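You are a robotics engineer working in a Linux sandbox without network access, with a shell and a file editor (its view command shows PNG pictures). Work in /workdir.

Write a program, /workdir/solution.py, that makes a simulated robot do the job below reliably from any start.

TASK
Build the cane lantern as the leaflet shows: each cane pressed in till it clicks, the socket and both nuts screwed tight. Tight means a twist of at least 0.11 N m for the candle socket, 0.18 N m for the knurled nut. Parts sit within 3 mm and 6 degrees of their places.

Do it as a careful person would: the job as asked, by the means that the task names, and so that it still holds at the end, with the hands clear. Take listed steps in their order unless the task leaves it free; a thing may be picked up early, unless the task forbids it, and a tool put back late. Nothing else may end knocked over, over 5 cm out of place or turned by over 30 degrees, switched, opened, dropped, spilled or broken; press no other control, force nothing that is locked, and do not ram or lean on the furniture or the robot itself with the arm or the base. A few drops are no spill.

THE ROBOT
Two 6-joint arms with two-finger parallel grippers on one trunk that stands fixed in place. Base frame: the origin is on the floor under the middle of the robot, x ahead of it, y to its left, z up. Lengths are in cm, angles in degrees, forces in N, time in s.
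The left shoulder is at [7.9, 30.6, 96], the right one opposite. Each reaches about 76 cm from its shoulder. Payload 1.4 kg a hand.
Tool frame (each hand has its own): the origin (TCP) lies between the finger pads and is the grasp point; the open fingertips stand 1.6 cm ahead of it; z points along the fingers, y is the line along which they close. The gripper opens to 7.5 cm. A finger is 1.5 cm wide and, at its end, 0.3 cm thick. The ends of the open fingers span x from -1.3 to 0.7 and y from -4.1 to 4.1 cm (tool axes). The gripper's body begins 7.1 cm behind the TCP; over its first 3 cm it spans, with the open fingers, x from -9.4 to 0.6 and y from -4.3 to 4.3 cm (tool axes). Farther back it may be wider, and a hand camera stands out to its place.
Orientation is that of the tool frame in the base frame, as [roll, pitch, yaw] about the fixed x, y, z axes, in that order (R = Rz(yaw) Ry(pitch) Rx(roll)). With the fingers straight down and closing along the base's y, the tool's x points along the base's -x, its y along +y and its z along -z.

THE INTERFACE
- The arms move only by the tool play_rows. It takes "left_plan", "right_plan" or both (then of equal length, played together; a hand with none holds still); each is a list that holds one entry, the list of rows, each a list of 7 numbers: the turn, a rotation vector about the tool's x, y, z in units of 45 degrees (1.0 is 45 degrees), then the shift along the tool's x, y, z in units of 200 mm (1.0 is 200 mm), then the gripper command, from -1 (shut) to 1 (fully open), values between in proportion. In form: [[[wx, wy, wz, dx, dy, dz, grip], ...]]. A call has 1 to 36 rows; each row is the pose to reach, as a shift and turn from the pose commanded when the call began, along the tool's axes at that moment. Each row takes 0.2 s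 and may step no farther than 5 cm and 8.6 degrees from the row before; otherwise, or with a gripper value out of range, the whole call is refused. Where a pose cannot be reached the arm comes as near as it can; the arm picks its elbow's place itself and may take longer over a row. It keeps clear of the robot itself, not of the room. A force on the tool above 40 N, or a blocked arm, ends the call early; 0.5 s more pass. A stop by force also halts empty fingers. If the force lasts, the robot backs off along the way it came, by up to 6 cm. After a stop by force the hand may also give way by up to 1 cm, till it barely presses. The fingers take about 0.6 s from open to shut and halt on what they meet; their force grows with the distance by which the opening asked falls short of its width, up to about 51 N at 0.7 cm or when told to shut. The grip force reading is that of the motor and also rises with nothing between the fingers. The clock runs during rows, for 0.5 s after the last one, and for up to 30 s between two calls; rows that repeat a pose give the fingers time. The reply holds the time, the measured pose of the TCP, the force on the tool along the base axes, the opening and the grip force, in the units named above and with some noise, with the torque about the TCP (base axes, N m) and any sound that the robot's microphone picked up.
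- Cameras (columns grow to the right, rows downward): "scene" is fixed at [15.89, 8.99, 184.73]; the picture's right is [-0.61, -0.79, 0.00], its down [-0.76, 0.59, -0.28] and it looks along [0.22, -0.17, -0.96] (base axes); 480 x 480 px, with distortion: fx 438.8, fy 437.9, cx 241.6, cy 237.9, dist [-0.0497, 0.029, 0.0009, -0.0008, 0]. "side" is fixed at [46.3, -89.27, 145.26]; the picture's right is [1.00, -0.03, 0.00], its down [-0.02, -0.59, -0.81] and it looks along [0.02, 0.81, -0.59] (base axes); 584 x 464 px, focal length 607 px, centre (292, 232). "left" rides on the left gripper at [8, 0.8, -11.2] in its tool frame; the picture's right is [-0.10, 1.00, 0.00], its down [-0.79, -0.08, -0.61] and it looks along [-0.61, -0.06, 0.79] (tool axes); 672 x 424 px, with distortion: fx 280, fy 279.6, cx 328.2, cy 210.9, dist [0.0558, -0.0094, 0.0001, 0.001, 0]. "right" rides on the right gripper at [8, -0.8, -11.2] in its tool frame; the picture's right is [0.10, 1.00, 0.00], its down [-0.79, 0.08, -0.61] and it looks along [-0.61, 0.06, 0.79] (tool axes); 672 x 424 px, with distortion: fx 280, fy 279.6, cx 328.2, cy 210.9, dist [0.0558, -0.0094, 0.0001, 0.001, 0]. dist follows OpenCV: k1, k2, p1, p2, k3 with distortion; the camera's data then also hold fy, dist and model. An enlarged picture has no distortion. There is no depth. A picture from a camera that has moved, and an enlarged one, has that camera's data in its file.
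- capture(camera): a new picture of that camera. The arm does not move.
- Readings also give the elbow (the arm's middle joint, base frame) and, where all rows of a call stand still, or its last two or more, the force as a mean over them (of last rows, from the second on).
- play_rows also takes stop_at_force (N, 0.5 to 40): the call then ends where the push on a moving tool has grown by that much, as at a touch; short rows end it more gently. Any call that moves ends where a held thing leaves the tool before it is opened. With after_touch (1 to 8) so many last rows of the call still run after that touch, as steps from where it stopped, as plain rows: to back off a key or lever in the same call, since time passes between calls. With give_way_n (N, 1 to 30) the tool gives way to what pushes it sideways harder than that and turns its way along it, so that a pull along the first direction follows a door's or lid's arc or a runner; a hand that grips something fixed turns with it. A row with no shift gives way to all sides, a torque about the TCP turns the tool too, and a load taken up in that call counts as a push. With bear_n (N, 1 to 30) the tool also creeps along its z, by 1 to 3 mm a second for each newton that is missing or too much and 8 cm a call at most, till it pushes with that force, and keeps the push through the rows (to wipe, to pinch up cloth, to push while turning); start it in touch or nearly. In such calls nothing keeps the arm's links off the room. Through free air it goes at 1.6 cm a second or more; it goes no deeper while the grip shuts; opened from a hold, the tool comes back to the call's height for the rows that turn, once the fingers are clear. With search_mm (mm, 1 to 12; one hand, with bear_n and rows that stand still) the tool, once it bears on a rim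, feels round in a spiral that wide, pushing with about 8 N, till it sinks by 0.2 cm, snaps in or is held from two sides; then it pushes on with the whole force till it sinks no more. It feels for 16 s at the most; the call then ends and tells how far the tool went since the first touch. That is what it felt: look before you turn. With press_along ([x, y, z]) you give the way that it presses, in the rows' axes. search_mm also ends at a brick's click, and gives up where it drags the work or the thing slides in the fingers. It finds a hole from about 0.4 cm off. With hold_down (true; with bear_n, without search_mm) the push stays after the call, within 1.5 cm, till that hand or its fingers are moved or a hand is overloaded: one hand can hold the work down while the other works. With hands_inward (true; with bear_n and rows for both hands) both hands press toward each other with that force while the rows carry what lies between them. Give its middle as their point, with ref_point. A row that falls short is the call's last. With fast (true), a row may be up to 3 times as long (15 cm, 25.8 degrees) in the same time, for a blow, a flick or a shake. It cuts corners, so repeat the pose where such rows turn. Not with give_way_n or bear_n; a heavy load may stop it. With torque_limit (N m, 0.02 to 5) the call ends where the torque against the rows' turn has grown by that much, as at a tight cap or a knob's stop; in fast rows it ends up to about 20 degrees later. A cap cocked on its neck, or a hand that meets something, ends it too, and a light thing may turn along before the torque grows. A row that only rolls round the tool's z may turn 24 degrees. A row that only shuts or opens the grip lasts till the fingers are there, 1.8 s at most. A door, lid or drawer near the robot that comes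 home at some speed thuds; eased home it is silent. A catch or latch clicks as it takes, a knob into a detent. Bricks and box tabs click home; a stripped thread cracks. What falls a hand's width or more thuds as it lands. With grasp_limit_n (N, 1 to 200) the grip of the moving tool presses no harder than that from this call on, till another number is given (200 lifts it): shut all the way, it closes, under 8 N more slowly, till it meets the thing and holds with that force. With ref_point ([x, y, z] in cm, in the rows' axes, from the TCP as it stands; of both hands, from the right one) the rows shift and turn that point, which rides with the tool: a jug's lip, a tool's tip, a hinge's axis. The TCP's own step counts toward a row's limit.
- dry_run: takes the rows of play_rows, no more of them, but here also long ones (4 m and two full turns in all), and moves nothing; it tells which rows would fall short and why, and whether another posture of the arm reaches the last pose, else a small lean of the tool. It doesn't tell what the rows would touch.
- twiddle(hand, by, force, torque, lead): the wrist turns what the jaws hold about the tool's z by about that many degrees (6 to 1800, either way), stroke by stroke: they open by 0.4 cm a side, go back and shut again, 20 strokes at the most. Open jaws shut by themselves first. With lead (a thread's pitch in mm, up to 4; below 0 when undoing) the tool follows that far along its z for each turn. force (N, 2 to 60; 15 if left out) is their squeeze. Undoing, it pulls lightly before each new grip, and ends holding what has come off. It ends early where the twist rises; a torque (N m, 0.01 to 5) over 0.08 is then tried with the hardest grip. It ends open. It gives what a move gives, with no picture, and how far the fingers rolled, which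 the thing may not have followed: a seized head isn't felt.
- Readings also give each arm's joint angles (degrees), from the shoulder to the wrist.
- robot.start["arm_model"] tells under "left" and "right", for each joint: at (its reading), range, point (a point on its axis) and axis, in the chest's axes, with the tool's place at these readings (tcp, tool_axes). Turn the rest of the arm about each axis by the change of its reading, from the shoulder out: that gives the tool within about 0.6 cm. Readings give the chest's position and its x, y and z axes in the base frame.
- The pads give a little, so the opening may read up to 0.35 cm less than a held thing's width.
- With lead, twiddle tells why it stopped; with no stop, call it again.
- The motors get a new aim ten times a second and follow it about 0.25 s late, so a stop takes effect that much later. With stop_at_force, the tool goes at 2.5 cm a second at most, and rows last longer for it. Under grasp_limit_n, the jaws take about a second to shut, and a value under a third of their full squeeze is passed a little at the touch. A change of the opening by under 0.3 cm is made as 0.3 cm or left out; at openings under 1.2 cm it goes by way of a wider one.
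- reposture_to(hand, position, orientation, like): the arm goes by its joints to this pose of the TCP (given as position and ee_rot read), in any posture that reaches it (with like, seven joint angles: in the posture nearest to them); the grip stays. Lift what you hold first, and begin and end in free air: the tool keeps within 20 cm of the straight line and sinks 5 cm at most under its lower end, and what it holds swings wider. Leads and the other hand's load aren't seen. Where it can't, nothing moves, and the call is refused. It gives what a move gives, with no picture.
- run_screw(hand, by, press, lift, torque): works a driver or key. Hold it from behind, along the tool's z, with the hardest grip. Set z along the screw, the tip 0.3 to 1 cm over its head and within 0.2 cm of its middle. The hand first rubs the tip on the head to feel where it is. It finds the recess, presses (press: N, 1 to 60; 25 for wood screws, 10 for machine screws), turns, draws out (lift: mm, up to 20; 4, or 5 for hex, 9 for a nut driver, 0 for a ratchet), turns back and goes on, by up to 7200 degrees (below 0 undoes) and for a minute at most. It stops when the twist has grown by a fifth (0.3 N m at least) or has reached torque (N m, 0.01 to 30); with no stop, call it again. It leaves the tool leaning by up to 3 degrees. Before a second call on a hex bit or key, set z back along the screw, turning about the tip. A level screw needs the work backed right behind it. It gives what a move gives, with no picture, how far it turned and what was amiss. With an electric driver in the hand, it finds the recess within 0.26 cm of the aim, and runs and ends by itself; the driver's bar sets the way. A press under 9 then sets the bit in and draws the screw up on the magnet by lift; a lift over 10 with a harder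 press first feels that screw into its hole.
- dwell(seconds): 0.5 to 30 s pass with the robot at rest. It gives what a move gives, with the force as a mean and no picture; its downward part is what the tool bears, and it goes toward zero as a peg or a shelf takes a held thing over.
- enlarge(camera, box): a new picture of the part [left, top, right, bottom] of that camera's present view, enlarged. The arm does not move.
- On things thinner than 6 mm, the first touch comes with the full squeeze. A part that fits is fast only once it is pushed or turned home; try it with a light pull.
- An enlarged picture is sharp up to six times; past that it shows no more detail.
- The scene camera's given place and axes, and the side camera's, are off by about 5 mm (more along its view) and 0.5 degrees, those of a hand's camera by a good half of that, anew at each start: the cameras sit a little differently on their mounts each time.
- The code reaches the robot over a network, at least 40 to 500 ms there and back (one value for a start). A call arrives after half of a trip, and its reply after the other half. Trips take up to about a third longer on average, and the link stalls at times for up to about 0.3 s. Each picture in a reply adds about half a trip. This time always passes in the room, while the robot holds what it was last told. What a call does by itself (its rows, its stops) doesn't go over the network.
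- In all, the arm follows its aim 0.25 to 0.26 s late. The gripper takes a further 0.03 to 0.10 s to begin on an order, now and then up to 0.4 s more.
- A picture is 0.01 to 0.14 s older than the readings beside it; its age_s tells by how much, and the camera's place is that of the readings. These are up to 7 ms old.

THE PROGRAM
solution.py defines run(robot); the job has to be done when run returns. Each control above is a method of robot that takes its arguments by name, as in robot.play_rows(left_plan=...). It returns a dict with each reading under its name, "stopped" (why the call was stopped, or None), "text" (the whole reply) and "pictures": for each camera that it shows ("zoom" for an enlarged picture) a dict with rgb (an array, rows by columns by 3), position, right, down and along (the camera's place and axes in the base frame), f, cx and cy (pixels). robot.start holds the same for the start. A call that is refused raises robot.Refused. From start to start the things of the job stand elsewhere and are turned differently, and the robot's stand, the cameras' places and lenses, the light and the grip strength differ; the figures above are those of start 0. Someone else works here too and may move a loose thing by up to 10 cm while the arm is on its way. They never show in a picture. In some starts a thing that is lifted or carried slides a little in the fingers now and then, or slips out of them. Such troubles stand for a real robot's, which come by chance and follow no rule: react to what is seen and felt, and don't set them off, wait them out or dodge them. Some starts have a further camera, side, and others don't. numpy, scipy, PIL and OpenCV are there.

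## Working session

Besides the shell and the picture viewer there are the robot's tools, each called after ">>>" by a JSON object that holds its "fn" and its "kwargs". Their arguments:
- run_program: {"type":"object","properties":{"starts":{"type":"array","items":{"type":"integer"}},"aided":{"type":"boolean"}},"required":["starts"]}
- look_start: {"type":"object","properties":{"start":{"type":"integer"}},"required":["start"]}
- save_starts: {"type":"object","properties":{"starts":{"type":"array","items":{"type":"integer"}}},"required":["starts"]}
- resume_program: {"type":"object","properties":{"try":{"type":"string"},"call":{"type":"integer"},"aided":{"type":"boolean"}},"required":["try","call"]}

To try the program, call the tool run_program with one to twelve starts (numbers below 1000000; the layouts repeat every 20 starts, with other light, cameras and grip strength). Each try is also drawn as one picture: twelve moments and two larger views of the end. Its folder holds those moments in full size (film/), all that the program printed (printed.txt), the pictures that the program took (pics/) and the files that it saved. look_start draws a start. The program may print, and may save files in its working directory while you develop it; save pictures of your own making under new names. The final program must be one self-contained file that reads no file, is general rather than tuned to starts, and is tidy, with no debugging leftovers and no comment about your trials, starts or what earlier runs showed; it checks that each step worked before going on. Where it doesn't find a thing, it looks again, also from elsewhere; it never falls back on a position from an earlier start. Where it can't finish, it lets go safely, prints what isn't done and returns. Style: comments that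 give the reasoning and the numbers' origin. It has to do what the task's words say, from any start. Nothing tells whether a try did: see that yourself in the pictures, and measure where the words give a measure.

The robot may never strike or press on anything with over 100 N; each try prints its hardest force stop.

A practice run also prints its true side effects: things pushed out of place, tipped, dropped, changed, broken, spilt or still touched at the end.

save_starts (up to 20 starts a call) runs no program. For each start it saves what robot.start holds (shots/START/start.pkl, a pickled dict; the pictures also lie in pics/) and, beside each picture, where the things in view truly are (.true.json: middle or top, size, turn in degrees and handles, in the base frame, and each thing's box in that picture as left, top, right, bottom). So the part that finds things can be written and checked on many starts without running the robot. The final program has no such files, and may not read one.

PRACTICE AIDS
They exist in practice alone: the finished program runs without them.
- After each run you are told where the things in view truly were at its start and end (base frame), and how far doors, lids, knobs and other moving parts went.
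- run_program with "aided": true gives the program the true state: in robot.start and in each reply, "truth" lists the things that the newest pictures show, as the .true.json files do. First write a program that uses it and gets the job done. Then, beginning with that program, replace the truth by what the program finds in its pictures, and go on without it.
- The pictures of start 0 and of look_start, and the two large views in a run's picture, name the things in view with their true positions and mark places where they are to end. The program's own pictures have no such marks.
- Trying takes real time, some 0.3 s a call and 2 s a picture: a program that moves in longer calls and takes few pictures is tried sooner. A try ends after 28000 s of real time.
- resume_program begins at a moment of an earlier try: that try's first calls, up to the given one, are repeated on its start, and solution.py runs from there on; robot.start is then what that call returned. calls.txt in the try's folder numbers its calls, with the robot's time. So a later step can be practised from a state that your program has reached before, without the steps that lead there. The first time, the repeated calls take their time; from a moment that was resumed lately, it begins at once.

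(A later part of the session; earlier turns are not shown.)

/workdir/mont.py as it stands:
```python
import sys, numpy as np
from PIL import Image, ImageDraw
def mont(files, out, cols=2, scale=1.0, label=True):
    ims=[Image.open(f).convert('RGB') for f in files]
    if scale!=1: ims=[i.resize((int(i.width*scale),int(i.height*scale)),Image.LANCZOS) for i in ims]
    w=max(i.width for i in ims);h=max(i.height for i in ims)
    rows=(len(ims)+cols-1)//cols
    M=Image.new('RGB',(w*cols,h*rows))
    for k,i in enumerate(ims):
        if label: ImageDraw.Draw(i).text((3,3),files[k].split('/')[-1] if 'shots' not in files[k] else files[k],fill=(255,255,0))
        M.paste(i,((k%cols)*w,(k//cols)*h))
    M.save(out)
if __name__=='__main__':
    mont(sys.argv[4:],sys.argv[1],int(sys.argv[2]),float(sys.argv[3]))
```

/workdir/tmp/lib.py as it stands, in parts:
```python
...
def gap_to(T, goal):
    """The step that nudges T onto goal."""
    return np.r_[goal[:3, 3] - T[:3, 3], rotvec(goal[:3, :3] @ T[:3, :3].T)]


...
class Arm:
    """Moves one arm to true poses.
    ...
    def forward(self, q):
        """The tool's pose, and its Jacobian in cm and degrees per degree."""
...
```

```bash
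cd /workdir; L=runs/040_start88/log.txt; n=$(grep -n "=== STEP 5" $L|head -1|cut -d: -f1); sed -n "$n,$((n+32))p" $L|cut -c1-260; cat t33.py
```

```text
[320 542s] === STEP 5 the glass
[322 547s]    fit f0322_90.jpg r2.8 sup 0.93 n 159 step [-0.95 -0.77 -0.69 -0.18  0.11  0.01]
[322 547s]   spot glass [ 61.6  -23.11  73.25] yaw 0.0 tilt 0.2 TRUE [62.5, -21.3] z[74.0, 81.6] yaw 66.0 tilt 0
[322 547s] approach> right glass [ 61.26 -23.15  81.05] heading 8 lean 20
[325 554s]    fit f0325_91.jpg r2.8 sup 0.91 n 159 step [ 0.78  0.34 -0.71 -0.09  0.04 -0.08]
[325 554s]   spot glass [ 62.38 -22.77  73.22] yaw -0.1 tilt 0.1 TRUE [62.5, -21.3] z[74.0, 81.6] yaw 66.0 tilt 0
[326 555s]    play_rows {'right hand out of reach, approached as far as the arm can': "row 2 (row 2: the arm can't take that pose from this posture; short by 0.4 cm and 0.0 degrees)"}
[326 555s] recover> SETBACK Setback('a move was cut short') [('right', None, 7.49, None), ('left', None, 7.49, None)] attempt>fit>fetch>take>approach>_move>move>run_rows>
[328 561s]    fit f0328_92.jpg r7.8 sup 0.98 n 460 step [ 0.02 -0.11  0.05 -0.06  0.01 -0.22]
[328 561s]   spot foot [39.43 -9.27 73.99] yaw 44.9 tilt 0.1 TRUE [39.9, -8.6] z[74.0, 84.0] yaw 46.0 tilt 0
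[330 565s]    fit f0330_93.jpg r2.8 sup 0.98 n 159 step [-0.67  0.08 -0.92 -0.02  0.15 -0.18]
[330 565s]   spot glass [ 61.71 -22.69  73.02] yaw -0.3 tilt 0.1 TRUE [62.5, -21.3] z[74.0, 81.6] yaw 66.0 tilt 0
[330 565s] approach> right glass [ 61.22 -22.75  81.02] heading 7 lean 30
[333 573s]    fit f0333_94.jpg r2.8 sup 1.00 n 38 step [-0.4  -0.04 -0.9   0.02 -0.05  0.01]
[333 573s]   spot glass [ 61.31 -22.73  73.04] yaw -0.2 tilt 0.1 TRUE [62.5, -21.3] z[74.0, 81.6] yaw 66.0 tilt 0
[335 577s] recover> SETBACK Setback('the hand does not follow') [('right', 'glass', 7.49, None), ('left', None, 7.49, None)] attempt>fit>fetch>take>approach>steer>
[336 578s]   grip (7.5,) width 7.49
[339 586s]    fit f0339_95.jpg r7.8 sup 0.99 n 468 step [ 0.   -0.    0.05 -0.05  0.02  0.02]
[339 586s]   spot foot [39.43 -9.26 73.99] yaw 44.9 tilt 0.1 TRUE [39.9, -8.6] z[74.0, 84.0] yaw 46.0 tilt 0
[341 591s]    fit f0341_96.jpg r2.8 sup 0.99 n 159 step [ 0.37 -0.03 -0.91 -0.01  0.1   0.24]
[341 591s]   spot glass [ 61.68 -22.76  73.03] yaw -0.0 tilt 0.1 TRUE [62.5, -21.3] z[74.0, 81.6] yaw 66.0 tilt 0
[341 591s] approach> right glass [ 61.18 -22.83  81.02] heading 7 lean 30
[344 599s]    fit f0344_97.jpg r2.8 sup 1.00 n 36 step [-0.44  0.   -0.81  0.02 -0.05  0.01]
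[344 599s]   spot glass [ 61.23 -22.76  73.13] yaw 0.0 tilt 0.1 TRUE [62.5, -21.3] z[74.0, 81.6] yaw 66.0 tilt 0
[346 603s] recover> SETBACK Setback('the hand does not follow') [('right', 'glass', 7.49, None), ('left', None, 7.49, None)] attempt>fit>fetch>take>approach>steer>
[347 604s]   grip (7.5,) width 7.49
[350 612s]    fit f0350_98.jpg r7.8 sup 0.98 n 472 step [-0.02  0.03  0.04 -0.05  0.05  0.03]
[350 612s]   spot foot [39.4  -9.26 73.98] yaw 44.9 tilt 0.1 TRUE [39.9, -8.6] z[74.0, 84.0] yaw 46.0 tilt 0
[352 617s]    fit f0352_99.jpg r2.8 sup 0.99 n 159 step [ 0.43  0.04 -0.92  0.01  0.17 -0.01]
[352 617s]   spot glass [ 61.67 -22.72  73.02] yaw -0.0 tilt 0.2 TRUE [62.5, -21.3] z[74.0, 81.6] yaw 66.0 tilt 0
[352 617s] approach> right glass [ 61.17 -22.79  81.02] heading 7 lean 30
[355 625s]    fit f0355_100.jpg r2.8 sup 1.00 n 41 step [-0.32  0.04 -0.9   0.01 -0.03  0.02]
[355 625s]   spot glass [ 61.35 -22.68  73.04] yaw 0.0 tilt 0.0 TRUE [62.5, -21.3] z[74.0, 81.6] yaw 66.0 tilt 0
from lib import *
run,lo,hi=sys.argv[1],int(sys.argv[2]),int(sys.argv[3])
for side,n,q0,qc,qr,q,k in pickle.load(open('runs/%s/plays.pkl'%run,'rb')):
    if lo<=n<=hi: print(n,side,'cmd',qc[-1].round(1),'q',q)
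```

```bash
cd /workdir; grep -m1 "^\[72 144s\]    play" runs/040_start84/log.txt | cut -c200-900; python3 t33.py 040_start84 66 82; grep -n "discord" runs/040_start8[48]/log.txt;  sed -n 67,74p runs/040_start84/calls.txt; python3 t33.py 040_start88 321 337; python3 mont.py tmp/m.png 3 0.7 runs/040_start84/f0068_54.jpg runs/040_start84/f0071_55.jpg runs/040_start84/f0074_56.jpg runs/040_start88/f0322_90.jpg runs/040_start88/f0325_91.jpg runs/040_start88/f0333_94.jpg
```

```text
left hand out of reach, approached as far as the arm can': 'row 2 (row 2: joint 4 at its end (1 is at the shoulder); short by 0.7 cm and 0.0 degrees)', 'stops so far': '1, the hardest at 40 N', 'stopped in row 2 (left hand)': 'the force on the tool passed its limit at 40 N (the readings are from after the stop); the commanded pose is now the measured one'}
67 left cmd [ 23.6  37.1  75.   60.8  75.  -77. ] q [ 23.8  36.9  74.7  61.   75.3 -76.7]
69 left cmd [ 37.2  64.9  28.5  82.7  86.7 -20. ] q [ 37.1  65.   29.5  75.6  86.3 -20.1]
70 left cmd [ 37.2  66.9  25.   84.3  86.7 -20. ] q [ 37.1  66.4  27.6  73.3  86.3 -20.1]
72 left cmd [ 37.6  70.7  16.5  87.8  86.7 -20. ] q [ 37.1  68.1  28.5  71.8  86.2 -20.1]
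73 left cmd [ 24.2  39.3  70.4  63.1  75.1 -76.9] q [ 24.4  39.9  68.9  64.8  75.1 -76.6]
75 left cmd [ 45.4  28.5  88.2  57.6 111.7  83.7] q [ 45.5  27.7  87.5  58.9 111.6  83.6]
77 left cmd [ 23.6  37.2  74.7  61.   75.  -77. ] q [ 23.9  35.8  74.3  62.   75.4 -76.6]
79 left cmd [ 37.3  64.8  28.7  82.6  86.7 -20. ] q [ 37.3  61.8  30.8  76.5  86.3 -20.3]
80 left cmd [ 37.3  66.8  25.2  84.2  86.7 -20. ] q [ 37.3  64.7  26.9  74.4  86.3 -20.3]
82 left cmd [ 37.6  62.6  33.1  79.7  86.7 -19.9] q [ 37.3  66.3  27.2  71.   86.4 -20.2]
runs/040_start84/log.txt:56:[64 127s]   discord 2.9 26
runs/040_start88/log.txt:60:[68 129s]   discord 2.9 28
67 137.5 s play_rows
68 137.6 s enlarge
69 141.7 s play_rows
70 143.2 s play_rows
71 143.4 s enlarge
72 144.5 s play_rows
73 148.6 s play_rows
74 148.7 s enlarge
321 right cmd [ 17.5  31.2  89.4  24.1 115.6  37.4] q [ 17.5  31.6  88.8  24.9 115.2  37.2]
323 right cmd [ 8.2 65.  25.4 65.7 89.   0.9] q [ 8.2 64.8 24.8 66.3 89.3  1.1]
324 right cmd [ 8.2 68.1 25.  63.  89.   0.9] q [ 8.2 67.  26.  62.7 89.3  1.2]
326 right cmd [ 8.4 77.3  8.2 70.4 89.1  1.2] q [ 8.3 76.8 18.8 69.3 89.3  1.2]
327 right cmd [ 26.6  14.8 107.4  51.8  77.5 -74.9] q [ 26.8  10.1 110.6  45.1  80.2 -75.1]
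329 right cmd [ -0.2  55.4  41.3  74.4  64.6 -76.1] q [ -0.6  47.8  46.6  67.8  63.3 -76.2]
331 right cmd [ 8.6 49.  57.8 38.9 89.3  1.6] q [ 8.3 42.5 60.8 33.2 88.6  1.3]
332 right cmd [ 8.6 50.  62.  33.7 89.3  1.6] q [ 8.3 43.8 64.1 28.5 88.6  1.4]
334 right cmd [ 8.6 49.3 65.3 31.1 89.3  1.6] q [ 8.3 43.9 66.6 26.2 88.6  1.4]
335 right cmd [ 8.6 51.  68.  26.7 89.3  1.6] q [ 8.4 45.8 68.4 22.1 88.7  1.4]
336 right cmd [ 8.6 51.  68.  26.7 89.3  1.6] q [ 8.4 45.9 68.4 22.2 88.7  1.4]
337 right cmd [ 8.4 44.3 61.5 30.6 88.7  1.5] q [ 8.3 38.  65.3 24.5 88.5  1.5]
```

View /workdir/tmp/m.png

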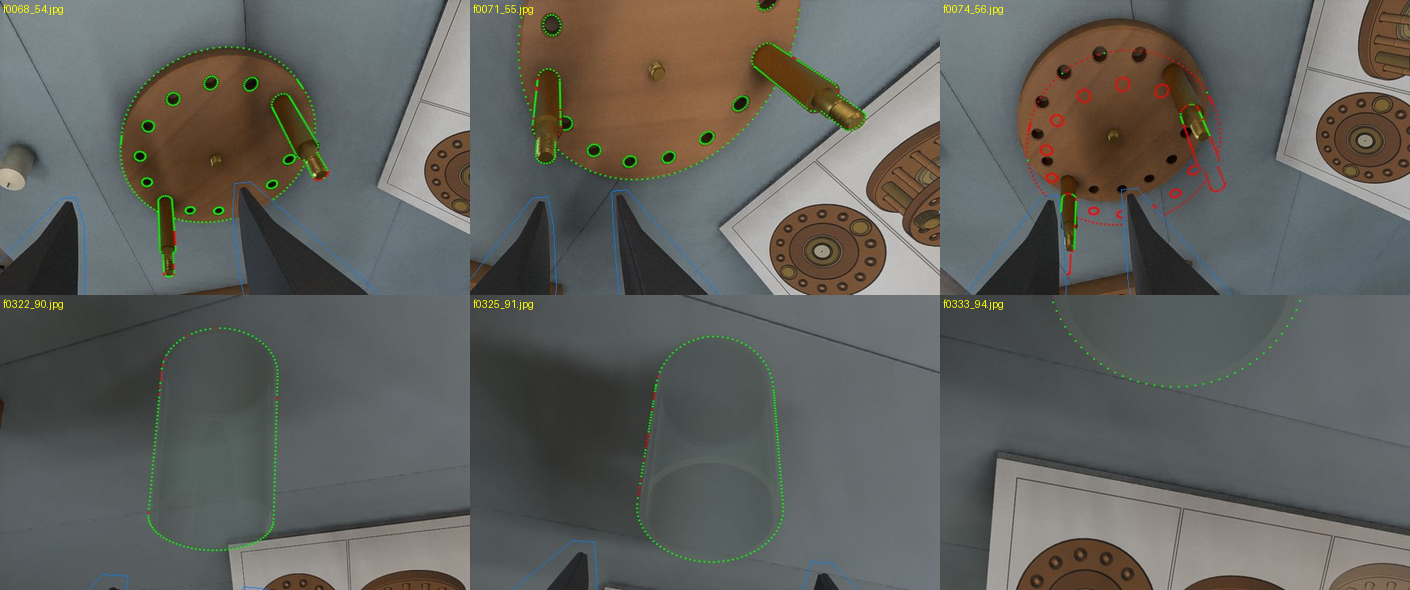

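```bash
cd /workdir; ls runs/040_start84/film; python3 - <<'E'
from lib import *
import glob
st=pickle.load(open('shots/4/start.pkl','rb')) if glob.glob('shots/4/start.pkl') else None
print(st['arm_model']['left']['range'])
# wrist statistics over all runs
rows=[]
for f in glob.glob('runs/040*/plays.pkl')+glob.glob('runs/036*/plays.pkl')+glob.glob('runs/032*/plays.pkl'):
    for side,n,q0,qc,qr,q,k in pickle.load(open(f,'rb')):
        if qc[-1][3]>74: rows.append((f.split('/')[1],side,n,qc[-1],q))
print(len(rows))
import collections
c=collections.Counter(r[0] for r in rows);print(c)
for r in sorted(rows,key=lambda r:-(r[3][3]-r[4][3]))[:25]: print(r[0],r[1],r[2],r[3].round(0),r[4].round(0))
print()
for r in sorted(rows,key=lambda r:-r[4][3])[:12]: print(r[0],r[1],r[2],r[3].round(0),r[4].round(0))
E
```

```text
00_0s.png
01_18s.png
02_41s.png
03_55s.png
04_74s.png
05_96s.png
06_120s.png
07_142s.png
08_182s.png
09_204s.png
10_242s.png
11_278s.png
[[-148.0, 173.0], [-88.0, 118.0], [0.0, 0.0], [2.0, 175.0], [-88.0, 88.0], [2.0, 178.0], [-118.0, 118.0]]
1727
Counter({'036_start74': 185, '032_start56': 169, '032_start54': 137, '032_start37': 82, '032_start31': 65, '036_start77': 63, '036_start62': 63, '032_start42': 60, '036_start66': 57, '036_start71': 56, '036_start76': 55, '032_start35': 54, '032_start58': 53, '040_start87': 52, '032_start30': 47, '036_start63': 44, '032_start39': 43, '036_start79': 39, '032_start33': 39, '040_start97': 38, '040_start99': 32, '036_start75': 31, '036_start61': 28, '036_start78': 28, '040_start90': 26, '040_start89': 25, '032_start32': 23, '040_start84': 21, '040_start95': 20, '040_start81': 19, '040_start83': 18, '040_start92': 15, '040_start85': 15, '032_start43': 12, '036_start60': 7, '040_start88': 6})
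040_start84 left 100 [ 38.  77.   4.  95.  87. -20.] [ 37.  66.  28.  70.  86. -20.]
040_start84 left 110 [ 38.  74.   9.  92.  87. -20.] [ 37.  65.  28.  73.  86. -20.]
040_start84 left 92 [ 38.  73.  12.  91.  87. -20.] [ 37.  69.  26.  72.  86. -20.]
040_start84 left 72 [ 38.  71.  17.  88.  87. -20.] [ 37.  68.  28.  72.  86. -20.]
040_start84 left 124 [ 37.  66.  26.  77.  86. -20.] [ 37.  64.  31.  64.  86. -20.]
040_start84 left 119 [ 37.  67.  25.  84.  87. -20.] [ 37.  66.  29.  72.  86. -20.]
040_start84 left 108 [ 37.  67.  25.  84.  87. -20.] [ 37.  65.  28.  73.  86. -20.]
040_start84 left 121 [ 38.  62.  35.  80.  87. -20.] [ 37.  62.  36.  68.  86. -20.]
040_start84 left 70 [ 37.  67.  25.  84.  87. -20.] [ 37.  66.  28.  73.  86. -20.]
032_start54 left 1307 [ 50.  78.   1.  90.  65. -69.] [ 50.  74.  16.  79.  65. -69.]
040_start84 left 90 [ 37.  67.  25.  84.  87. -20.] [ 37.  65.  26.  74.  86. -20.]
040_start84 left 80 [ 37.  67.  25.  84.  87. -20.] [ 37.  65.  27.  74.  86. -20.]
040_start84 left 98 [ 37.  67.  25.  84.  87. -20.] [ 37.  64.  26.  74.  86. -20.]
040_start84 left 82 [ 38.  63.  33.  80.  87. -20.] [ 37.  66.  27.  71.  86. -20.]
040_start84 left 118 [ 37.  65.  29.  83.  87. -20.] [ 37.  64.  28.  75.  86. -20.]
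040_start84 left 69 [ 37.  65.  29.  83.  87. -20.] [ 37.  65.  30.  76.  86. -20.]
040_start84 left 107 [ 37.  65.  28.  83.  87. -20.] [ 37.  63.  29.  76.  86. -20.]
036_start75 left 847 [ 44.  71.  17.  80. 105.  62.] [ 44.  66.  23.  74. 105.  62.]
040_start88 right 329 [ -0.  55.  41.  74.  65. -76.] [ -1.  48.  47.  68.  63. -76.]
032_start35 left 810 [ 57.  64.  27.  84.  88. -19.] [ 57.  65.  28.  78.  88. -19.]
040_start84 left 89 [ 37.  65.  29.  83.  87. -20.] [ 37.  63.  31.  76.  86. -20.]
040_start84 left 79 [ 37.  65.  29.  83.  87. -20.] [ 37.  62.  31.  76.  86. -20.]
040_start84 left 97 [ 37.  65.  29.  83.  87. -20.] [ 37.  61.  31.  77.  86. -20.]
032_start35 left 807 [ 57.  64.  28.  83.  88. -22.] [ 57.  63.  30.  78.  88. -22.]
036_start75 left 849 [ 44.  69.  21.  79. 105.  63.] [ 44.  66.  29.  74. 105.  62.]

036_start77 right 402 [29. 57. 30. 86. 87. -9.] [28. 59. 27. 88. 87. -9.]
032_start58 left 1147 [ 39.  64.  24.  89.  74. -80.] [ 39.  64.  26.  88.  74. -80.]
032_start37 left 722 [39. 56. 30. 86. 88.  6.] [39. 57. 27. 88. 88.  6.]
036_start62 right 460 [35. 58. 28. 86. 93.  7.] [35. 59. 25. 88. 93.  7.]
040_start97 left 655 [29. 62. 24. 86. 91. 22.] [29. 63. 22. 87. 90. 22.]
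036_start77 left 367 [ 22.  57.  39.  86.  87. -10.] [ 22.  58.  38.  87.  86. -10.]
036_start77 left 764 [20. 46. 50. 86. 86. 78.] [20. 46. 49. 87. 86. 77.]
036_start77 left 697 [25. 55. 32. 85. 85. -7.] [25. 56. 29. 87. 85. -7.]
036_start62 right 457 [27. 54. 33. 85. 92. -0.] [28. 55. 31. 87. 92.  1.]
036_start78 right 501 [27. 56. 29. 85. 95. 22.] [27. 57. 27. 87. 96. 22.]
036_start77 right 405 [43. 57. 30. 86. 89.  5.] [42. 57. 29. 87. 89.  5.]
036_start62 right 387 [39. 56. 42. 86. 92.  4.] [38. 56. 42. 87. 92.  4.]
```

View /workdir/runs/040_start84/film.png

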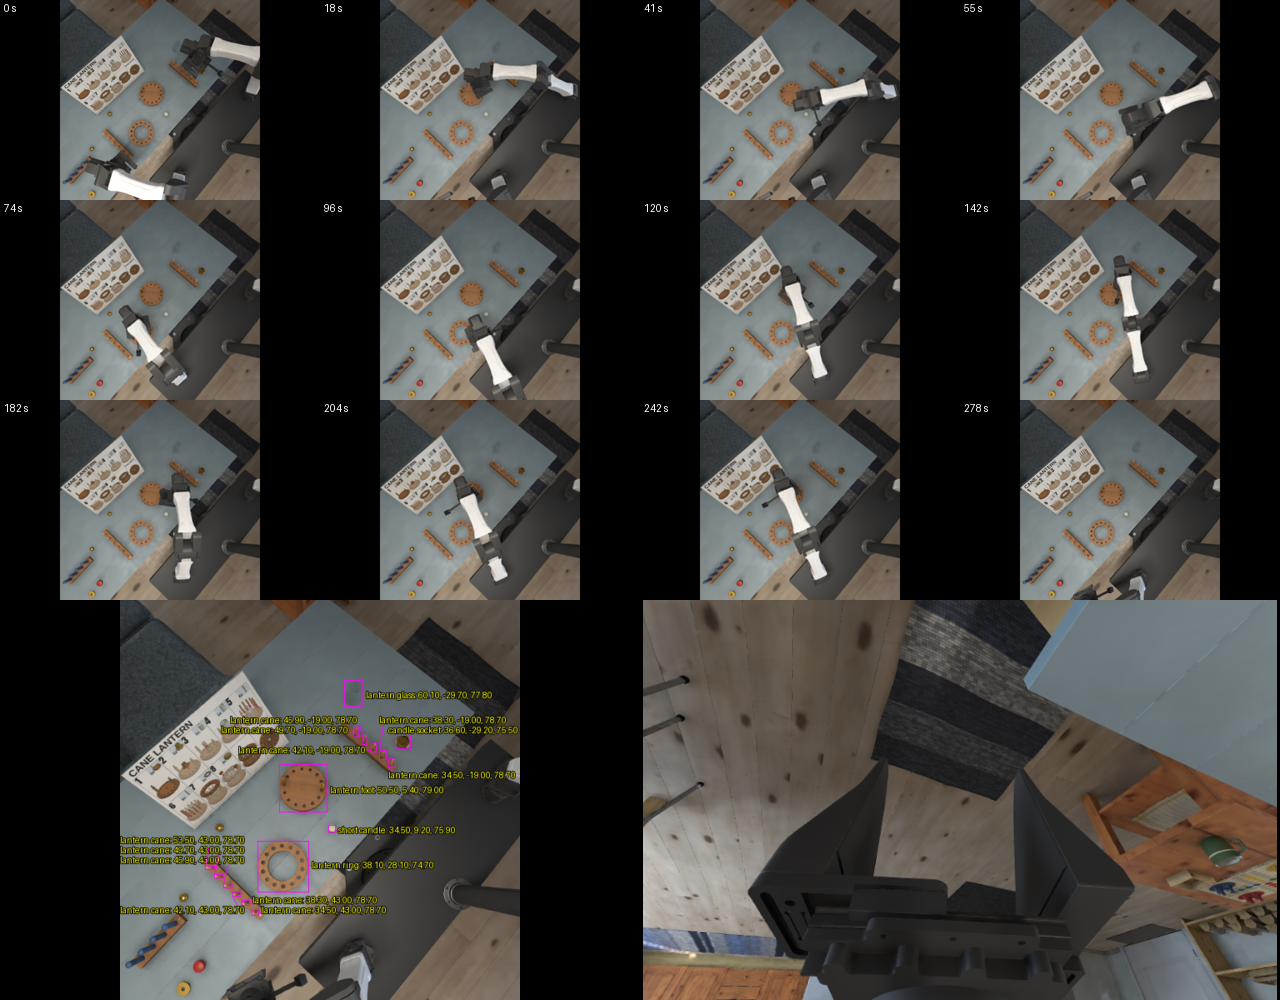

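```bash
cd /workdir; cat lib.py | head -40; cat > t45.py <<'E'
from lib import *
import glob
run,lo,hi=sys.argv[1],int(sys.argv[2]),int(sys.argv[3])
class R: pass
r=R();r.start=pickle.load(open('shots/4/start.pkl','rb'))
A={s:Arm(r,s) for s in('left','right')}
for side,n,q0,qc,qr,q,k in pickle.load(open('runs/%s/plays.pkl'%run,'rb')):
    if lo<=n<=hi:
        a=A[side];C=a.forward(qc[-1])[0];M=a.forward(qr)[0]
        print(n,side,'cmd',qc[-1].round(0),'q',q.round(0),'qr-q',(qr-q).round(1),'gap',gap_to(C,M).round(2),C[:3,3].round(1))
E
python3 t45.py 040_start84 66 100; python3 t45.py 040_start88 321 337;python3 t45.py 032_start35 805 813; python3 t45.py 036_start75 843 852; python3 t45.py 032_start54 1303 1312
```

```text
import glob,pickle,sys,time,json,os
for _f in sorted(glob.glob('/workdir/src/[a-x]_*.py')): exec(compile(open(_f).read(),_f,'exec'))
np.set_printoptions(precision=2,suppress=True,linewidth=160)
def overlay(fit,im=None):
    im=fit.view.rgb[...,::-1].copy() if im is None else im
    for c in fit.view.fingers:
        p=fit.view.project(c);cv2.polylines(im,[np.int32(p[ConvexHull(p).vertices])],True,(255,128,0),1)
    if hasattr(fit,'on_edge'):
      for p,o in zip(fit.pixels,fit.on_edge): cv2.circle(im,tuple(np.int32(p*16)),12,(0,255,0) if o else (0,0,255),-1,cv2.LINE_AA,4)
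    return im
class FakeRobot:
    def __init__(s,st): s.start=st
def scatter(series,xr,yr,title='',size=(440,300)):
    im=np.full((size[1],size[0],3),255,np.uint8);X=lambda x:int((x-xr[0])/(xr[1]-xr[0])*size[0]);Y=lambda y:int((yr[1]-y)/(yr[1]-yr[0])*size[1])
    cv2.line(im,(0,Y(0)),(size[0],Y(0)),(150,)*3);cv2.line(im,(X(0),0),(X(0),size[1]),(150,)*3);cv2.rectangle(im,(0,0),(size[0]-1,size[1]-1),(0,0,0))
    for (xs,ys),c in zip(series,[(255,0,0),(0,0,255),(0,160,0),(0,0,0)]):
        for x,y in zip(xs,ys): cv2.circle(im,(X(x),Y(y)),2,c,-1)
    cv2.putText(im,'%s x%s y%s'%(title,xr,yr),(4,14),0,.45,(0,0,0));return im
def loadpic(base):
    p=json.load(open(base+'.json'));p['rgb']=cv2.imread(base+'.png')[...,::-1].copy();return p
def scene_set(run,n):
    d='/workdir/runs/%s/pics/'%run
    return [View(loadpic(d+'%03d_scene'%n))]+[View(loadpic(d+'%03d_zoom'%k)) for k in range(n+1,n+9)]
67 left cmd [ 24.  37.  75.  61.  75. -77.] q [ 24.  37.  75.  61.  75. -77.] qr-q [-0.  -0.   0.1 -0.1  0.  -0. ] gap [ 0.02 -0.05  0.22  0.16 -0.26  0.14] [47.1 11.9 88.9]
69 left cmd [ 37.  65.  29.  83.  87. -20.] q [ 37.  65.  30.  76.  86. -20.] qr-q [-0.   0.  -0.   0.   0.1  0. ] gap [ 2.15 -1.58 -0.66 -3.88 -4.63  0.07] [44.7  1.2 87.4]
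70 left cmd [ 37.  67.  25.  84.  87. -20.] q [ 37.  66.  28.  73.  86. -20.] qr-q [-0.  -0.2  0.4 -0.2  0.   0. ] gap [ 3.11 -2.29 -0.82 -5.64 -6.9   0.07] [44.9  1.1 87.2]
72 left cmd [ 38.  71.  17.  88.  87. -20.] q [ 37.  68.  28.  72.  86. -20.] qr-q [-0.   0.1 -0.1  0.1  0.1  0. ] gap [ 2.77 -1.72 -3.03 -4.35 -4.97  0.31] [45.2  0.5 87.5]
73 left cmd [ 24.  39.  70.  63.  75. -77.] q [ 24.  40.  69.  65.  75. -77.] qr-q [-0.1 -0.1  0.1 -0.1  0.   0. ] gap [-0.13 -0.05  0.2   0.37  0.68  0.12] [47.8 11.1 89.3]
75 left cmd [ 45.  28.  88.  58. 112.  84.] q [ 46.  28.  88.  59. 112.  84.] qr-q [-0.   0.   0.1 -0.1  0.1  0. ] gap [-0.11  0.05  0.75 -0.09 -0.09 -0.08] [36.3  2.1 89.2]
77 left cmd [ 24.  37.  75.  61.  75. -77.] q [ 24.  36.  74.  62.  75. -77.] qr-q [-0.   0.   0.  -0.  -0.1 -0.1] gap [-0.14 -0.05  1.17 -0.04 -0.71  0.1 ] [47.1 11.8 89. ]
79 left cmd [ 37.  65.  29.  83.  87. -20.] q [ 37.  62.  31.  76.  86. -20.] qr-q [-0.  -0.1  0.2 -0.1  0.1  0.1] gap [ 1.81 -1.43  1.52 -4.53 -5.48 -0.21] [44.6  1.2 87.4]
80 left cmd [ 37.  67.  25.  84.  87. -20.] q [ 37.  65.  27.  74.  86. -20.] qr-q [-0.1  0.   0.1 -0.2  0.   0. ] gap [ 3.09 -2.42  0.92 -6.43 -7.93 -0.27] [44.8  1.1 87.2]
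82 left cmd [ 38.  63.  33.  80.  87. -20.] q [ 37.  66.  27.  71.  86. -20.] qr-q [-0.1 -0.1  0.2 -0.2 -0.  -0. ] gap [ 4.3  -3.02 -0.63 -6.86 -8.53 -0.08] [44.5  1.  87.4]
83 left cmd [ 24.  39.  71.  63.  75. -77.] q [ 24.  40.  68.  67.  76. -77.] qr-q [ 0.   0.1 -0.1  0.   0.  -0. ] gap [-0.4   0.2   0.31  1.32  1.75 -0.15] [47.7 11.1 89.3]
85 left cmd [ 45.  28.  88.  58. 112.  84.] q [ 46.  29.  86.  61. 111.  84.] qr-q [-0.  -0.  -0.  -0.   0.   0.1] gap [-0.55  0.33  0.59  1.1   1.67  0.02] [36.3  2.2 89.2]
87 left cmd [ 24.  37.  75.  61.  75. -77.] q [ 24.  36.  74.  64.  75. -77.] qr-q [-0.   0.  -0.1  0.   0.   0. ] gap [-0.62  0.34  0.95  0.81  0.88 -0.21] [47.1 11.8 89. ]
89 left cmd [ 37.  65.  29.  83.  87. -20.] q [ 37.  63.  31.  76.  86. -20.] qr-q [-0.  -0.   0.1 -0.1 -0.   0. ] gap [ 1.65 -1.41  0.5  -3.81 -4.56 -0.13] [44.6  1.2 87.4]
90 left cmd [ 37.  67.  25.  84.  87. -20.] q [ 37.  65.  26.  74.  86. -20.] qr-q [-0.1 -0.1  0.2 -0.2 -0.1 -0.1] gap [ 3.27 -2.59  1.08 -6.83 -8.41 -0.16] [44.8  1.  87.2]
92 left cmd [ 38.  73.  12.  91.  87. -20.] q [ 37.  69.  26.  72.  86. -20.] qr-q [-0.  -0.   0.2 -0.1 -0.   0. ] gap [ 3.3  -2.48 -2.6  -5.6  -6.73  0.08] [44.9  0.7 87.4]
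93 left cmd [ 24.  39.  71.  63.  75. -77.] q [ 24.  38.  69.  65.  75. -77.] qr-q [-0.   0.   0.  -0.   0.1 -0. ] gap [ 0.04 -0.05  1.93 -0.51 -1.   -0.08] [47.7 11.1 89.2]
95 left cmd [ 23.  33.  82.  58.  75. -77.] q [ 24.  31.  81.  61.  75. -77.] qr-q [ 0.   0.1  0.  -0.1  0.   0.1] gap [-0.35  0.05  1.41 -0.03 -0.12 -0.18] [45.5 12.7 88.9]
97 left cmd [ 37.  65.  29.  83.  87. -20.] q [ 37.  61.  31.  77.  86. -20.] qr-q [-0.1 -0.2  0.5 -0.2 -0.1 -0. ] gap [ 1.79 -1.42  2.26 -5.11 -5.87 -0.1 ] [44.7  1.3 87.4]
98 left cmd [ 37.  67.  25.  84.  87. -20.] q [ 37.  64.  26.  74.  86. -20.] qr-q [-0.   0.1 -0.1 -0.  -0.  -0. ] gap [ 3.38 -2.66  1.98 -7.42 -9.15 -0.14] [44.9  1.1 87.2]
100 left cmd [ 38.  77.   4.  95.  87. -20.] q [ 37.  66.  28.  70.  86. -20.] qr-q [-0.  -0.3  0.7 -0.3 -0.  -0. ] gap [ 4.32 -3.04 -0.32 -8.   -9.9   0.18] [44.8  0.8 87.4]
321 right cmd [ 18.  31.  89.  24. 116.  37.] q [ 18.  32.  89.  25. 115.  37.] qr-q [-0.   0.  -0.1  0.1 -0.  -0. ] gap [-0.05  0.05 -0.14 -0.03  0.79  0.41] [ 55.7 -19.3  90. ]
323 right cmd [ 8. 65. 25. 66. 89.  1.] q [ 8. 65. 25. 66. 89.  1.] qr-q [ 0.1  0.2 -0.5  0.2  0.   0. ] gap [ 0.01  0.01  0.58 -0.12 -0.39 -0.21] [ 61.5 -21.7  89.2]
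324 right cmd [ 8. 68. 25. 63. 89.  1.] q [ 8. 67. 26. 63. 89.  1.] qr-q [ 0.1  0.4 -0.9  0.5  0.  -0. ] gap [ 0.    0.06  0.58 -0.11 -0.44 -0.21] [ 62.3 -21.6  86.8]
326 right cmd [ 8. 77.  8. 70. 89.  1.] q [ 8. 77. 19. 69. 89.  1.] qr-q [ 0.   1.  -2.1  1.2  0.  -0. ] gap [-2.76 -0.54 -4.75 -1.51  8.95 -0.08] [ 62.8 -21.3  86. ]
327 right cmd [ 27.  15. 107.  52.  77. -75.] q [ 27.  10. 111.  45.  80. -75.] qr-q [-0.   0.  -0.   0.   0.1  0.1] gap [ 1.73  0.05  1.58  1.2  -8.54 -0.25] [ 36.7 -15.2  89. ]
329 right cmd [ -0.  55.  41.  74.  65. -76.] q [ -1.  48.  47.  68.  63. -76.] qr-q [ 0.1 -0.1  0.2 -0.1  0.1  0.1] gap [ 1.37  0.08  4.53  1.14 -8.96 -0.03] [ 57.4 -26.9  90. ]
331 right cmd [ 9. 49. 58. 39. 89.  2.] q [ 8. 42. 61. 33. 89.  1.] qr-q [ 0.  -0.  -0.  -0.   0.   0.1] gap [ 1.44  0.11  5.66  1.8  -9.22  0.3 ] [ 62.3 -21.2  89.6]
332 right cmd [ 9. 50. 62. 34. 89.  2.] q [ 8. 44. 64. 28. 89.  1.] qr-q [ 0.   0.1 -0.1  0.   0.  -0. ] gap [ 1.79  0.16  5.83  1.8  -9.27  0.3 ] [ 62.3 -21.1  87. ]
334 right cmd [ 9. 49. 65. 31. 89.  2.] q [ 8. 44. 67. 26. 89.  1.] qr-q [ 0.   0.  -0.1 -0.   0.  -0. ] gap [ 1.98  0.19  5.51  1.77 -8.97  0.29] [ 62.  -21.2  86.1]
335 right cmd [ 9. 51. 68. 27. 89.  2.] q [ 8. 46. 68. 22. 89.  1.] qr-q [ 0.   0.  -0.1  0.1 -0.   0. ] gap [ 2.39  0.33  5.79  1.8  -9.24  0.29] [ 62.  -21.2  83.6]
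336 right cmd [ 9. 51. 68. 27. 89.  2.] q [ 8. 46. 68. 22. 89.  1.] qr-q [ 0.  -0.1  0.  -0.1 -0.   0.1] gap [ 2.38  0.34  5.75  1.8  -9.24  0.29] [ 62.  -21.2  83.6]
337 right cmd [ 8. 44. 62. 31. 89.  1.] q [ 8. 38. 65. 24. 88.  2.] qr-q [ 0.   0.1 -0.2  0.1 -0.   0. ] gap [ 0.78  0.06  5.25  1.44 -8.46 -0.01] [ 64.3 -20.9  93.6]
805 left cmd [ 57.  62.  32.  81.  88. -23.] q [ 57.  61.  36.  80.  88. -22.] qr-q [-0.   0.  -0.1  0.1  0.  -0. ] gap [-0.39  0.05 -0.31  0.03  0.4   0.15] [33.1 -9.6 88.4]
807 left cmd [ 57.  64.  28.  83.  88. -22.] q [ 57.  63.  30.  78.  88. -22.] qr-q [ 0.   0.1 -0.2  0.1  0.1  0. ] gap [ 0.75 -1.62 -0.1  -3.91 -2.1   0.15] [33.1 -9.9 88.4]
808 left cmd [ 57.  64.  29.  83.  88. -22.] q [ 57.  64.  31.  79.  88. -22.] qr-q [ 0.   0.  -0.   0.1  0.  -0. ] gap [ 0.35 -1.   -0.75 -2.01 -0.85  0.14] [33.1 -9.9 88.1]
810 left cmd [ 57.  64.  27.  84.  88. -19.] q [ 57.  65.  28.  78.  88. -19.] qr-q [-0.   0.  -0.2  0.  -0.  -0. ] gap [ 1.01 -2.16 -0.76 -4.35 -2.74 -0.59] [33.2 -9.8 88.4]
811 left cmd [ 57.  64.  30.  82.  88. -19.] q [ 57.  64.  31.  79.  88. -19.] qr-q [-0.  -0.1  0.1 -0.1 -0.   0. ] gap [ 0.24 -0.95 -0.63 -1.7  -0.99 -0.44] [33.2 -9.8 87.8]
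813 left cmd [ 56.  64.  32.  80.  88. -19.] q [ 57.  64.  32.  79.  88. -19.] qr-q [-0.  -0.1  0.  -0.   0.  -0. ] gap [-0.1  -0.5  -0.54 -0.56 -0.23 -0.58] [33.3 -9.8 87.1]
843 left cmd [ 44.  62.  36.  70. 105.  62.] q [ 44.  61.  38.  69. 105.  62.] qr-q [ 0.   0.2 -0.2  0.1  0.   0. ] gap [-0.14  0.22  0.09  0.16 -0.1   0.05] [44.7 -6.9 86.6]
844 left cmd [ 44.  62.  36.  70. 105.  62.] q [ 44.  61.  38.  69. 105.  62.] qr-q [ 0.   0.3 -0.6  0.4 -0.  -0. ] gap [-0.09  0.2   0.38  0.16 -0.1   0.05] [44.7 -6.9 86.3]
845 left cmd [ 44.  63.  36.  71. 105.  62.] q [ 44.  61.  38.  69. 105.  62.] qr-q [ 0.   0.1 -0.1  0.1 -0.1 -0. ] gap [ 0.38 -0.24  1.3  -1.42 -1.74  0.13] [44.2 -6.5 85.3]
846 left cmd [ 44.  63.  31.  74. 105.  62.] q [ 44.  62.  34.  73. 105.  62.] qr-q [ 0.   0.1 -0.1  0.1 -0.  -0.1] gap [-0.21  0.27 -0.38  0.48  0.25 -0.02] [44.7 -6.9 87.9]
847 left cmd [ 44.  71.  17.  80. 105.  62.] q [ 44.  66.  23.  74. 105.  62.] qr-q [-0.   0.7 -1.4  0.7 -0.  -0.1] gap [ 1.25 -1.12  1.65 -3.52 -3.84 -0.  ] [45.2 -7.5 87.4]
848 left cmd [ 44.  69.  21.  78. 105.  62.] q [ 44.  67.  27.  74. 105.  62.] qr-q [-0.   0.7 -1.5  0.7 -0.   0. ] gap [ 0.34 -0.19 -0.33 -0.48 -0.84 -0.27] [45.2 -7.5 87.1]
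849 left cmd [ 44.  69.  21.  79. 105.  63.] q [ 44.  66.  29.  74. 105.  62.] qr-q [-0.   0.  -0.2  0.1  0.   0.1] gap [-0.04  0.31 -1.45  0.81  0.31 -0.46] [45.  -7.3 87.2]
850 left cmd [ 44.  67.  29.  74. 105.  62.] q [ 44.  66.  28.  73. 105.  62.] qr-q [-0.   0.3 -0.6  0.3 -0.   0. ] gap [ 0.28 -0.32  0.61 -0.9  -0.86  0.02] [45.  -7.  85.8]
851 left cmd [ 2. 65. 25. 66. 88. -0.] q [ 2. 66. 28. 65. 87.  1.] qr-q [ 0.  -0.1  0.2 -0.2  0.1  0.1] gap [-0.81 -0.52 -2.08 -1.73  2.97  0.64] [62.1 27.3 89.2]
852 left cmd [ 2. 67. 46. 44. 88. -0.] q [ 2. 62. 41. 45. 87.  1.] qr-q [-0.  -0.  -0.  -0.1 -0.  -0.1] gap [ 2.87 -0.66  7.61 -1.77 -8.86  0.41] [62.7 27.3 78.8]
1303 left cmd [ 50.  61.  46.  59.  69. -52.] q [ 50.  58.  45.  56.  68. -52.] qr-q [-0.   0.1 -0.2  0.2  0.  -0. ] gap [ 1.03 -2.06  3.36 -6.07 -3.32 -0.19] [ 38.  -12.7  82.9]
1304 left cmd [  50.   68.   35.   77.   65. -102.] q [ 50.  72.  18.  77.  64. -69.] qr-q [-0.   0.1 -0.2  0.1 -0.   0. ] gap [ 1.41 -2.56  3.88 -1.15  4.15 29.13] [ 37.7 -12.3  82.3]
1305 left cmd [ 50.  74.  14.  78.  65. -69.] q [ 50.  74.  14.  78.  64. -69.] qr-q [ 0.  -0.4  0.8 -0.4 -0.   0. ] gap [-0.31 -0.01 -0.35  0.37  0.48 -0.37] [ 39.6 -15.   86.7]
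1306 left cmd [ 50.  74.  14.  78.  65. -69.] q [ 50.  74.  16.  79.  65. -69.] qr-q [-0.  -0.8  1.6 -0.9  0.  -0. ] gap [-0.66  0.83 -1.39  2.7   1.73 -0.18] [ 39.6 -15.   86.7]
1307 left cmd [ 50.  78.   1.  90.  65. -69.] q [ 50.  74.  16.  79.  65. -69.] qr-q [-0.  -0.7  1.4 -0.8  0.  -0. ] gap [ 0.7  -0.79 -2.9   0.19  0.15 -0.1 ] [ 38.2 -13.3  88.1]
1308 left cmd [-67.   1. 113.  55.  92.  -1.] q [-66.  -1. 109.  58.  95.  -0.] qr-q [-0.   0.   0.   0.1 -0.   0. ] gap [ 0.18  0.42  2.33  2.75  1.98 -0.66] [16.2 55.8 93.8]
```

```bash
cd /workdir; python3 - <<'E'
from lib import *
import glob,collections
rows=[]
for f in glob.glob('runs/0[34]*/plays.pkl'):
    for side,n,q0,qc,qr,q,k in pickle.load(open(f,'rb')):
        if qc[-1][3]>72 and abs(qc[-1][5])<45 and qc[-1][2]>22: rows.append((f.split('/')[1],side,n,qc[-1],q))
for side in('left','right'):
  for lo in range(-45,45,6):
    rs=[r for r in rows if r[1]==side and lo<=r[3][5]<lo+6]
    by=collections.defaultdict(list)
    for r in rs: by[r[0]].append(r)
    out=[]
    for run,l in by.items():
        r=max(l,key=lambda r:r[3][3]);out.append((r[3][3],'%s %.0f>%.0f(q5 %.0f)'%(run[1:3]+'/'+run[9:],r[3][3],r[4][3],r[4][4])))
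    print(side,lo,' '.join(o[1] for o in sorted(out)[::-1][:6]))
E
ls runs/040_start84/pics | head -8; grep -n "^\[80[5-9] \|^\[81[0-3] " runs/032_start35/log.txt | cut -c1-170
```

```text
left -45 32/33 85>86(q5 89) 36/76 79>82(q5 75) 32/58 79>79(q5 76) 32/30 79>79(q5 80) 40/90 78>79(q5 80) 40/83 73>73(q5 89)
left -39 40/89 85>86(q5 85) 36/63 84>82(q5 89) 40/97 84>83(q5 86) 32/31 81>80(q5 85) 32/32 81>81(q5 88) 40/87 79>78(q5 85)
left -33 39/62 86>86(q5 96) 31/25 84>80(q5 88) 32/39 79>79(q5 85) 40/97 79>78(q5 87) 31/23 78>78(q5 89) 36/63 78>77(q5 89)
left -27 31/38 85>84(q5 88) 36/78 85>83(q5 88) 32/35 83>78(q5 88) 32/56 78>78(q5 81) 36/71 77>77(q5 82) 40/87 75>74(q5 92)
left -21 40/84 84>73(q5 86) 36/74 84>84(q5 88) 32/35 84>78(q5 88) 32/54 83>84(q5 88) 40/89 81>82(q5 87) 40/87 79>79(q5 90)
left -15 36/77 86>87(q5 86) 32/37 85>86(q5 85) 31/24 84>79(q5 87) 32/54 84>84(q5 91) 36/74 84>83(q5 89) 32/39 80>79(q5 90)
left -9 37/66 95>88(q5 90) 37/62 88>88(q5 90) 36/78 86>84(q5 90) 31/38 86>86(q5 90) 36/77 85>87(q5 85) 36/79 85>84(q5 90)
left -3 37/60 93>88(q5 90) 36/63 86>85(q5 89) 31/22 85>84(q5 89) 32/39 85>85(q5 90) 36/77 85>86(q5 86) 40/83 84>84(q5 89)
left 3 37/66 95>88(q5 90) 37/60 92>87(q5 90) 32/37 86>88(q5 88) 40/87 85>85(q5 93) 36/77 85>86(q5 88) 32/58 84>84(q5 92)
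left 9 36/77 85>85(q5 88) 40/87 85>84(q5 94) 32/37 85>86(q5 88) 32/58 84>84(q5 92) 32/30 83>83(q5 90) 36/76 78>83(q5 95)
left 15 32/39 86>85(q5 90) 32/37 83>86(q5 90) 36/77 81>82(q5 89) 36/78 73>73(q5 98)
left 21 40/97 86>87(q5 90) 32/37 78>80(q5 94) 40/89 75>75(q5 90)
left 27 32/54 81>82(q5 92) 32/30 79>79(q5 89) 40/89 78>77(q5 90) 33/9 78>78(q5 90) 40/97 78>77(q5 92) 32/58 77>77(q5 101)
left 33 31/25 84>80(q5 88) 40/87 80>79(q5 92) 31/27 80>80(q5 92) 36/78 79>78(q5 98) 40/83 79>78(q5 89) 32/43 79>78(q5 89)
left 39 36/74 80>79(q5 99) 37/60 79>80(q5 106) 40/97 79>79(q5 93) 36/60 79>80(q5 106) 32/37 73>73(q5 93) 32/35 73>70(q5 100)
right -45 32/54 87>85(q5 83) 32/37 85>82(q5 83) 40/99 81>81(q5 83) 32/56 80>79(q5 84) 36/74 79>79(q5 83) 31/23 79>77(q5 81)
right -39 39/62 86>86(q5 124) 36/76 86>86(q5 85) 32/54 84>85(q5 84) 36/77 82>83(q5 81) 32/56 81>81(q5 84) 40/87 80>80(q5 81)
right -33 38/61 86>86(q5 85) 36/76 86>87(q5 85) 40/90 84>84(q5 91) 32/39 81>81(q5 92) 34/16 80>80(q5 83) 32/54 80>80(q5 84)
right -27 32/58 85>85(q5 87) 36/60 80>81(q5 87) 40/85 80>80(q5 89) 36/61 79>78(q5 86) 32/43 77>78(q5 88)
right -21 31/21 87>87(q5 90) 31/27 87>88(q5 85) 36/74 86>85(q5 90) 36/79 86>85(q5 91) 36/61 85>85(q5 90) 36/66 85>85(q5 87)
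right -15 32/31 86>86(q5 93) 36/62 86>86(q5 92) 37/60 86>85(q5 91) 36/66 85>86(q5 88) 31/25 85>84(q5 90) 32/33 85>84(q5 87)
right -9 36/71 86>85(q5 93) 36/77 86>88(q5 87) 36/74 86>85(q5 90) 36/61 86>85(q5 90) 37/66 86>85(q5 90) 36/79 86>85(q5 91)
right -3 35/2 97>88(q5 93) 31/26 87>88(q5 90) 31/23 87>86(q5 88) 31/21 86>86(q5 90) 37/60 86>85(q5 91) 36/63 86>86(q5 88)
right 3 31/22 86>86(q5 92) 36/62 86>87(q5 92) 36/77 86>87(q5 89) 32/42 86>85(q5 92) 36/76 86>85(q5 91) 36/74 85>84(q5 91)
right 9 31/23 86>86(q5 87) 32/42 86>86(q5 92) 36/63 85>85(q5 88) 31/22 84>84(q5 92) 32/56 84>83(q5 91) 32/37 77>75(q5 90)
right 15 38/61 86>86(q5 92) 40/89 85>84(q5 93) 36/78 76>74(q5 99) 32/54 74>73(q5 94) 32/39 73>74(q5 92) 36/74 72>73(q5 93)
right 21 36/74 86>86(q5 90) 36/78 85>87(q5 96) 32/42 80>80(q5 92) 40/97 78>78(q5 97) 32/31 74>75(q5 93) 31/22 73>74(q5 92)
right 27 36/74 85>85(q5 95) 32/56 85>85(q5 95) 32/54 80>80(q5 90) 31/21 78>78(q5 90) 36/77 76>78(q5 98) 37/60 74>74(q5 97)
right 33 37/66 88>88(q5 90) 32/58 83>83(q5 91) 32/56 83>82(q5 95) 36/76 83>83(q5 91) 36/78 82>82(q5 91) 36/74 82>82(q5 97)
right 39 40/97 84>84(q5 90) 32/42 84>84(q5 99) 36/77 83>82(q5 96) 32/37 82>82(q5 89) 32/56 81>80(q5 97) 34/16 80>80(q5 98)
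000_left.json
000_left.png
000_right.json
000_right.png
000_scene.json
000_scene.png
000_side.json
000_side.png
855:[806 1310s]    fit f0806_174.jpg r7.8 sup 1.00 n 29 step [-0.02  0.28  0.09  0.    0.   -0.  ]
856:[806 1310s]   spot foot [38.76 -6.38 73.99] yaw -166.0 tilt 0.0 TRUE [39.9, -6.7] z[74.0, 84.0] yaw 13.0 tilt 0
857:[809 1314s]    fit f0809_175.jpg r7.8 sup 0.91 n 298 step [-0.1  -0.06  0.   -0.18 -0.05  3.66]
858:[809 1314s]    fit f0809_176.jpg r7.8 sup 0.91 n 298 step [-0.1  -0.06  0.01 -0.19 -0.05  3.65]
859:[809 1314s]   look_in_hand ring sup 0.91 [39.36 -7.95 85.44] yaw -66.7 tilt 2.8 pinch [ 0.03 -0.06  1.6 ] mid -0.00 TRUE [40.4, -8.3] z[84.8, 87.1] yaw -145.0 tilt 3
860:[812 1317s]    fit f0812_177.jpg r7.8 sup 0.86 n 42 step [-0.1   0.03  0.05  0.   -0.02  0.19]
861:[812 1317s]   spot foot [38.86 -6.39 73.95] yaw -165.9 tilt 0.0 TRUE [39.9, -6.7] z[74.0, 84.0] yaw 13.0 tilt 0
862:[813 1319s]   steer z 85.05 miss [ 0.1  -0.62 -0.4  -0.79 -0.81 -0.59]
```

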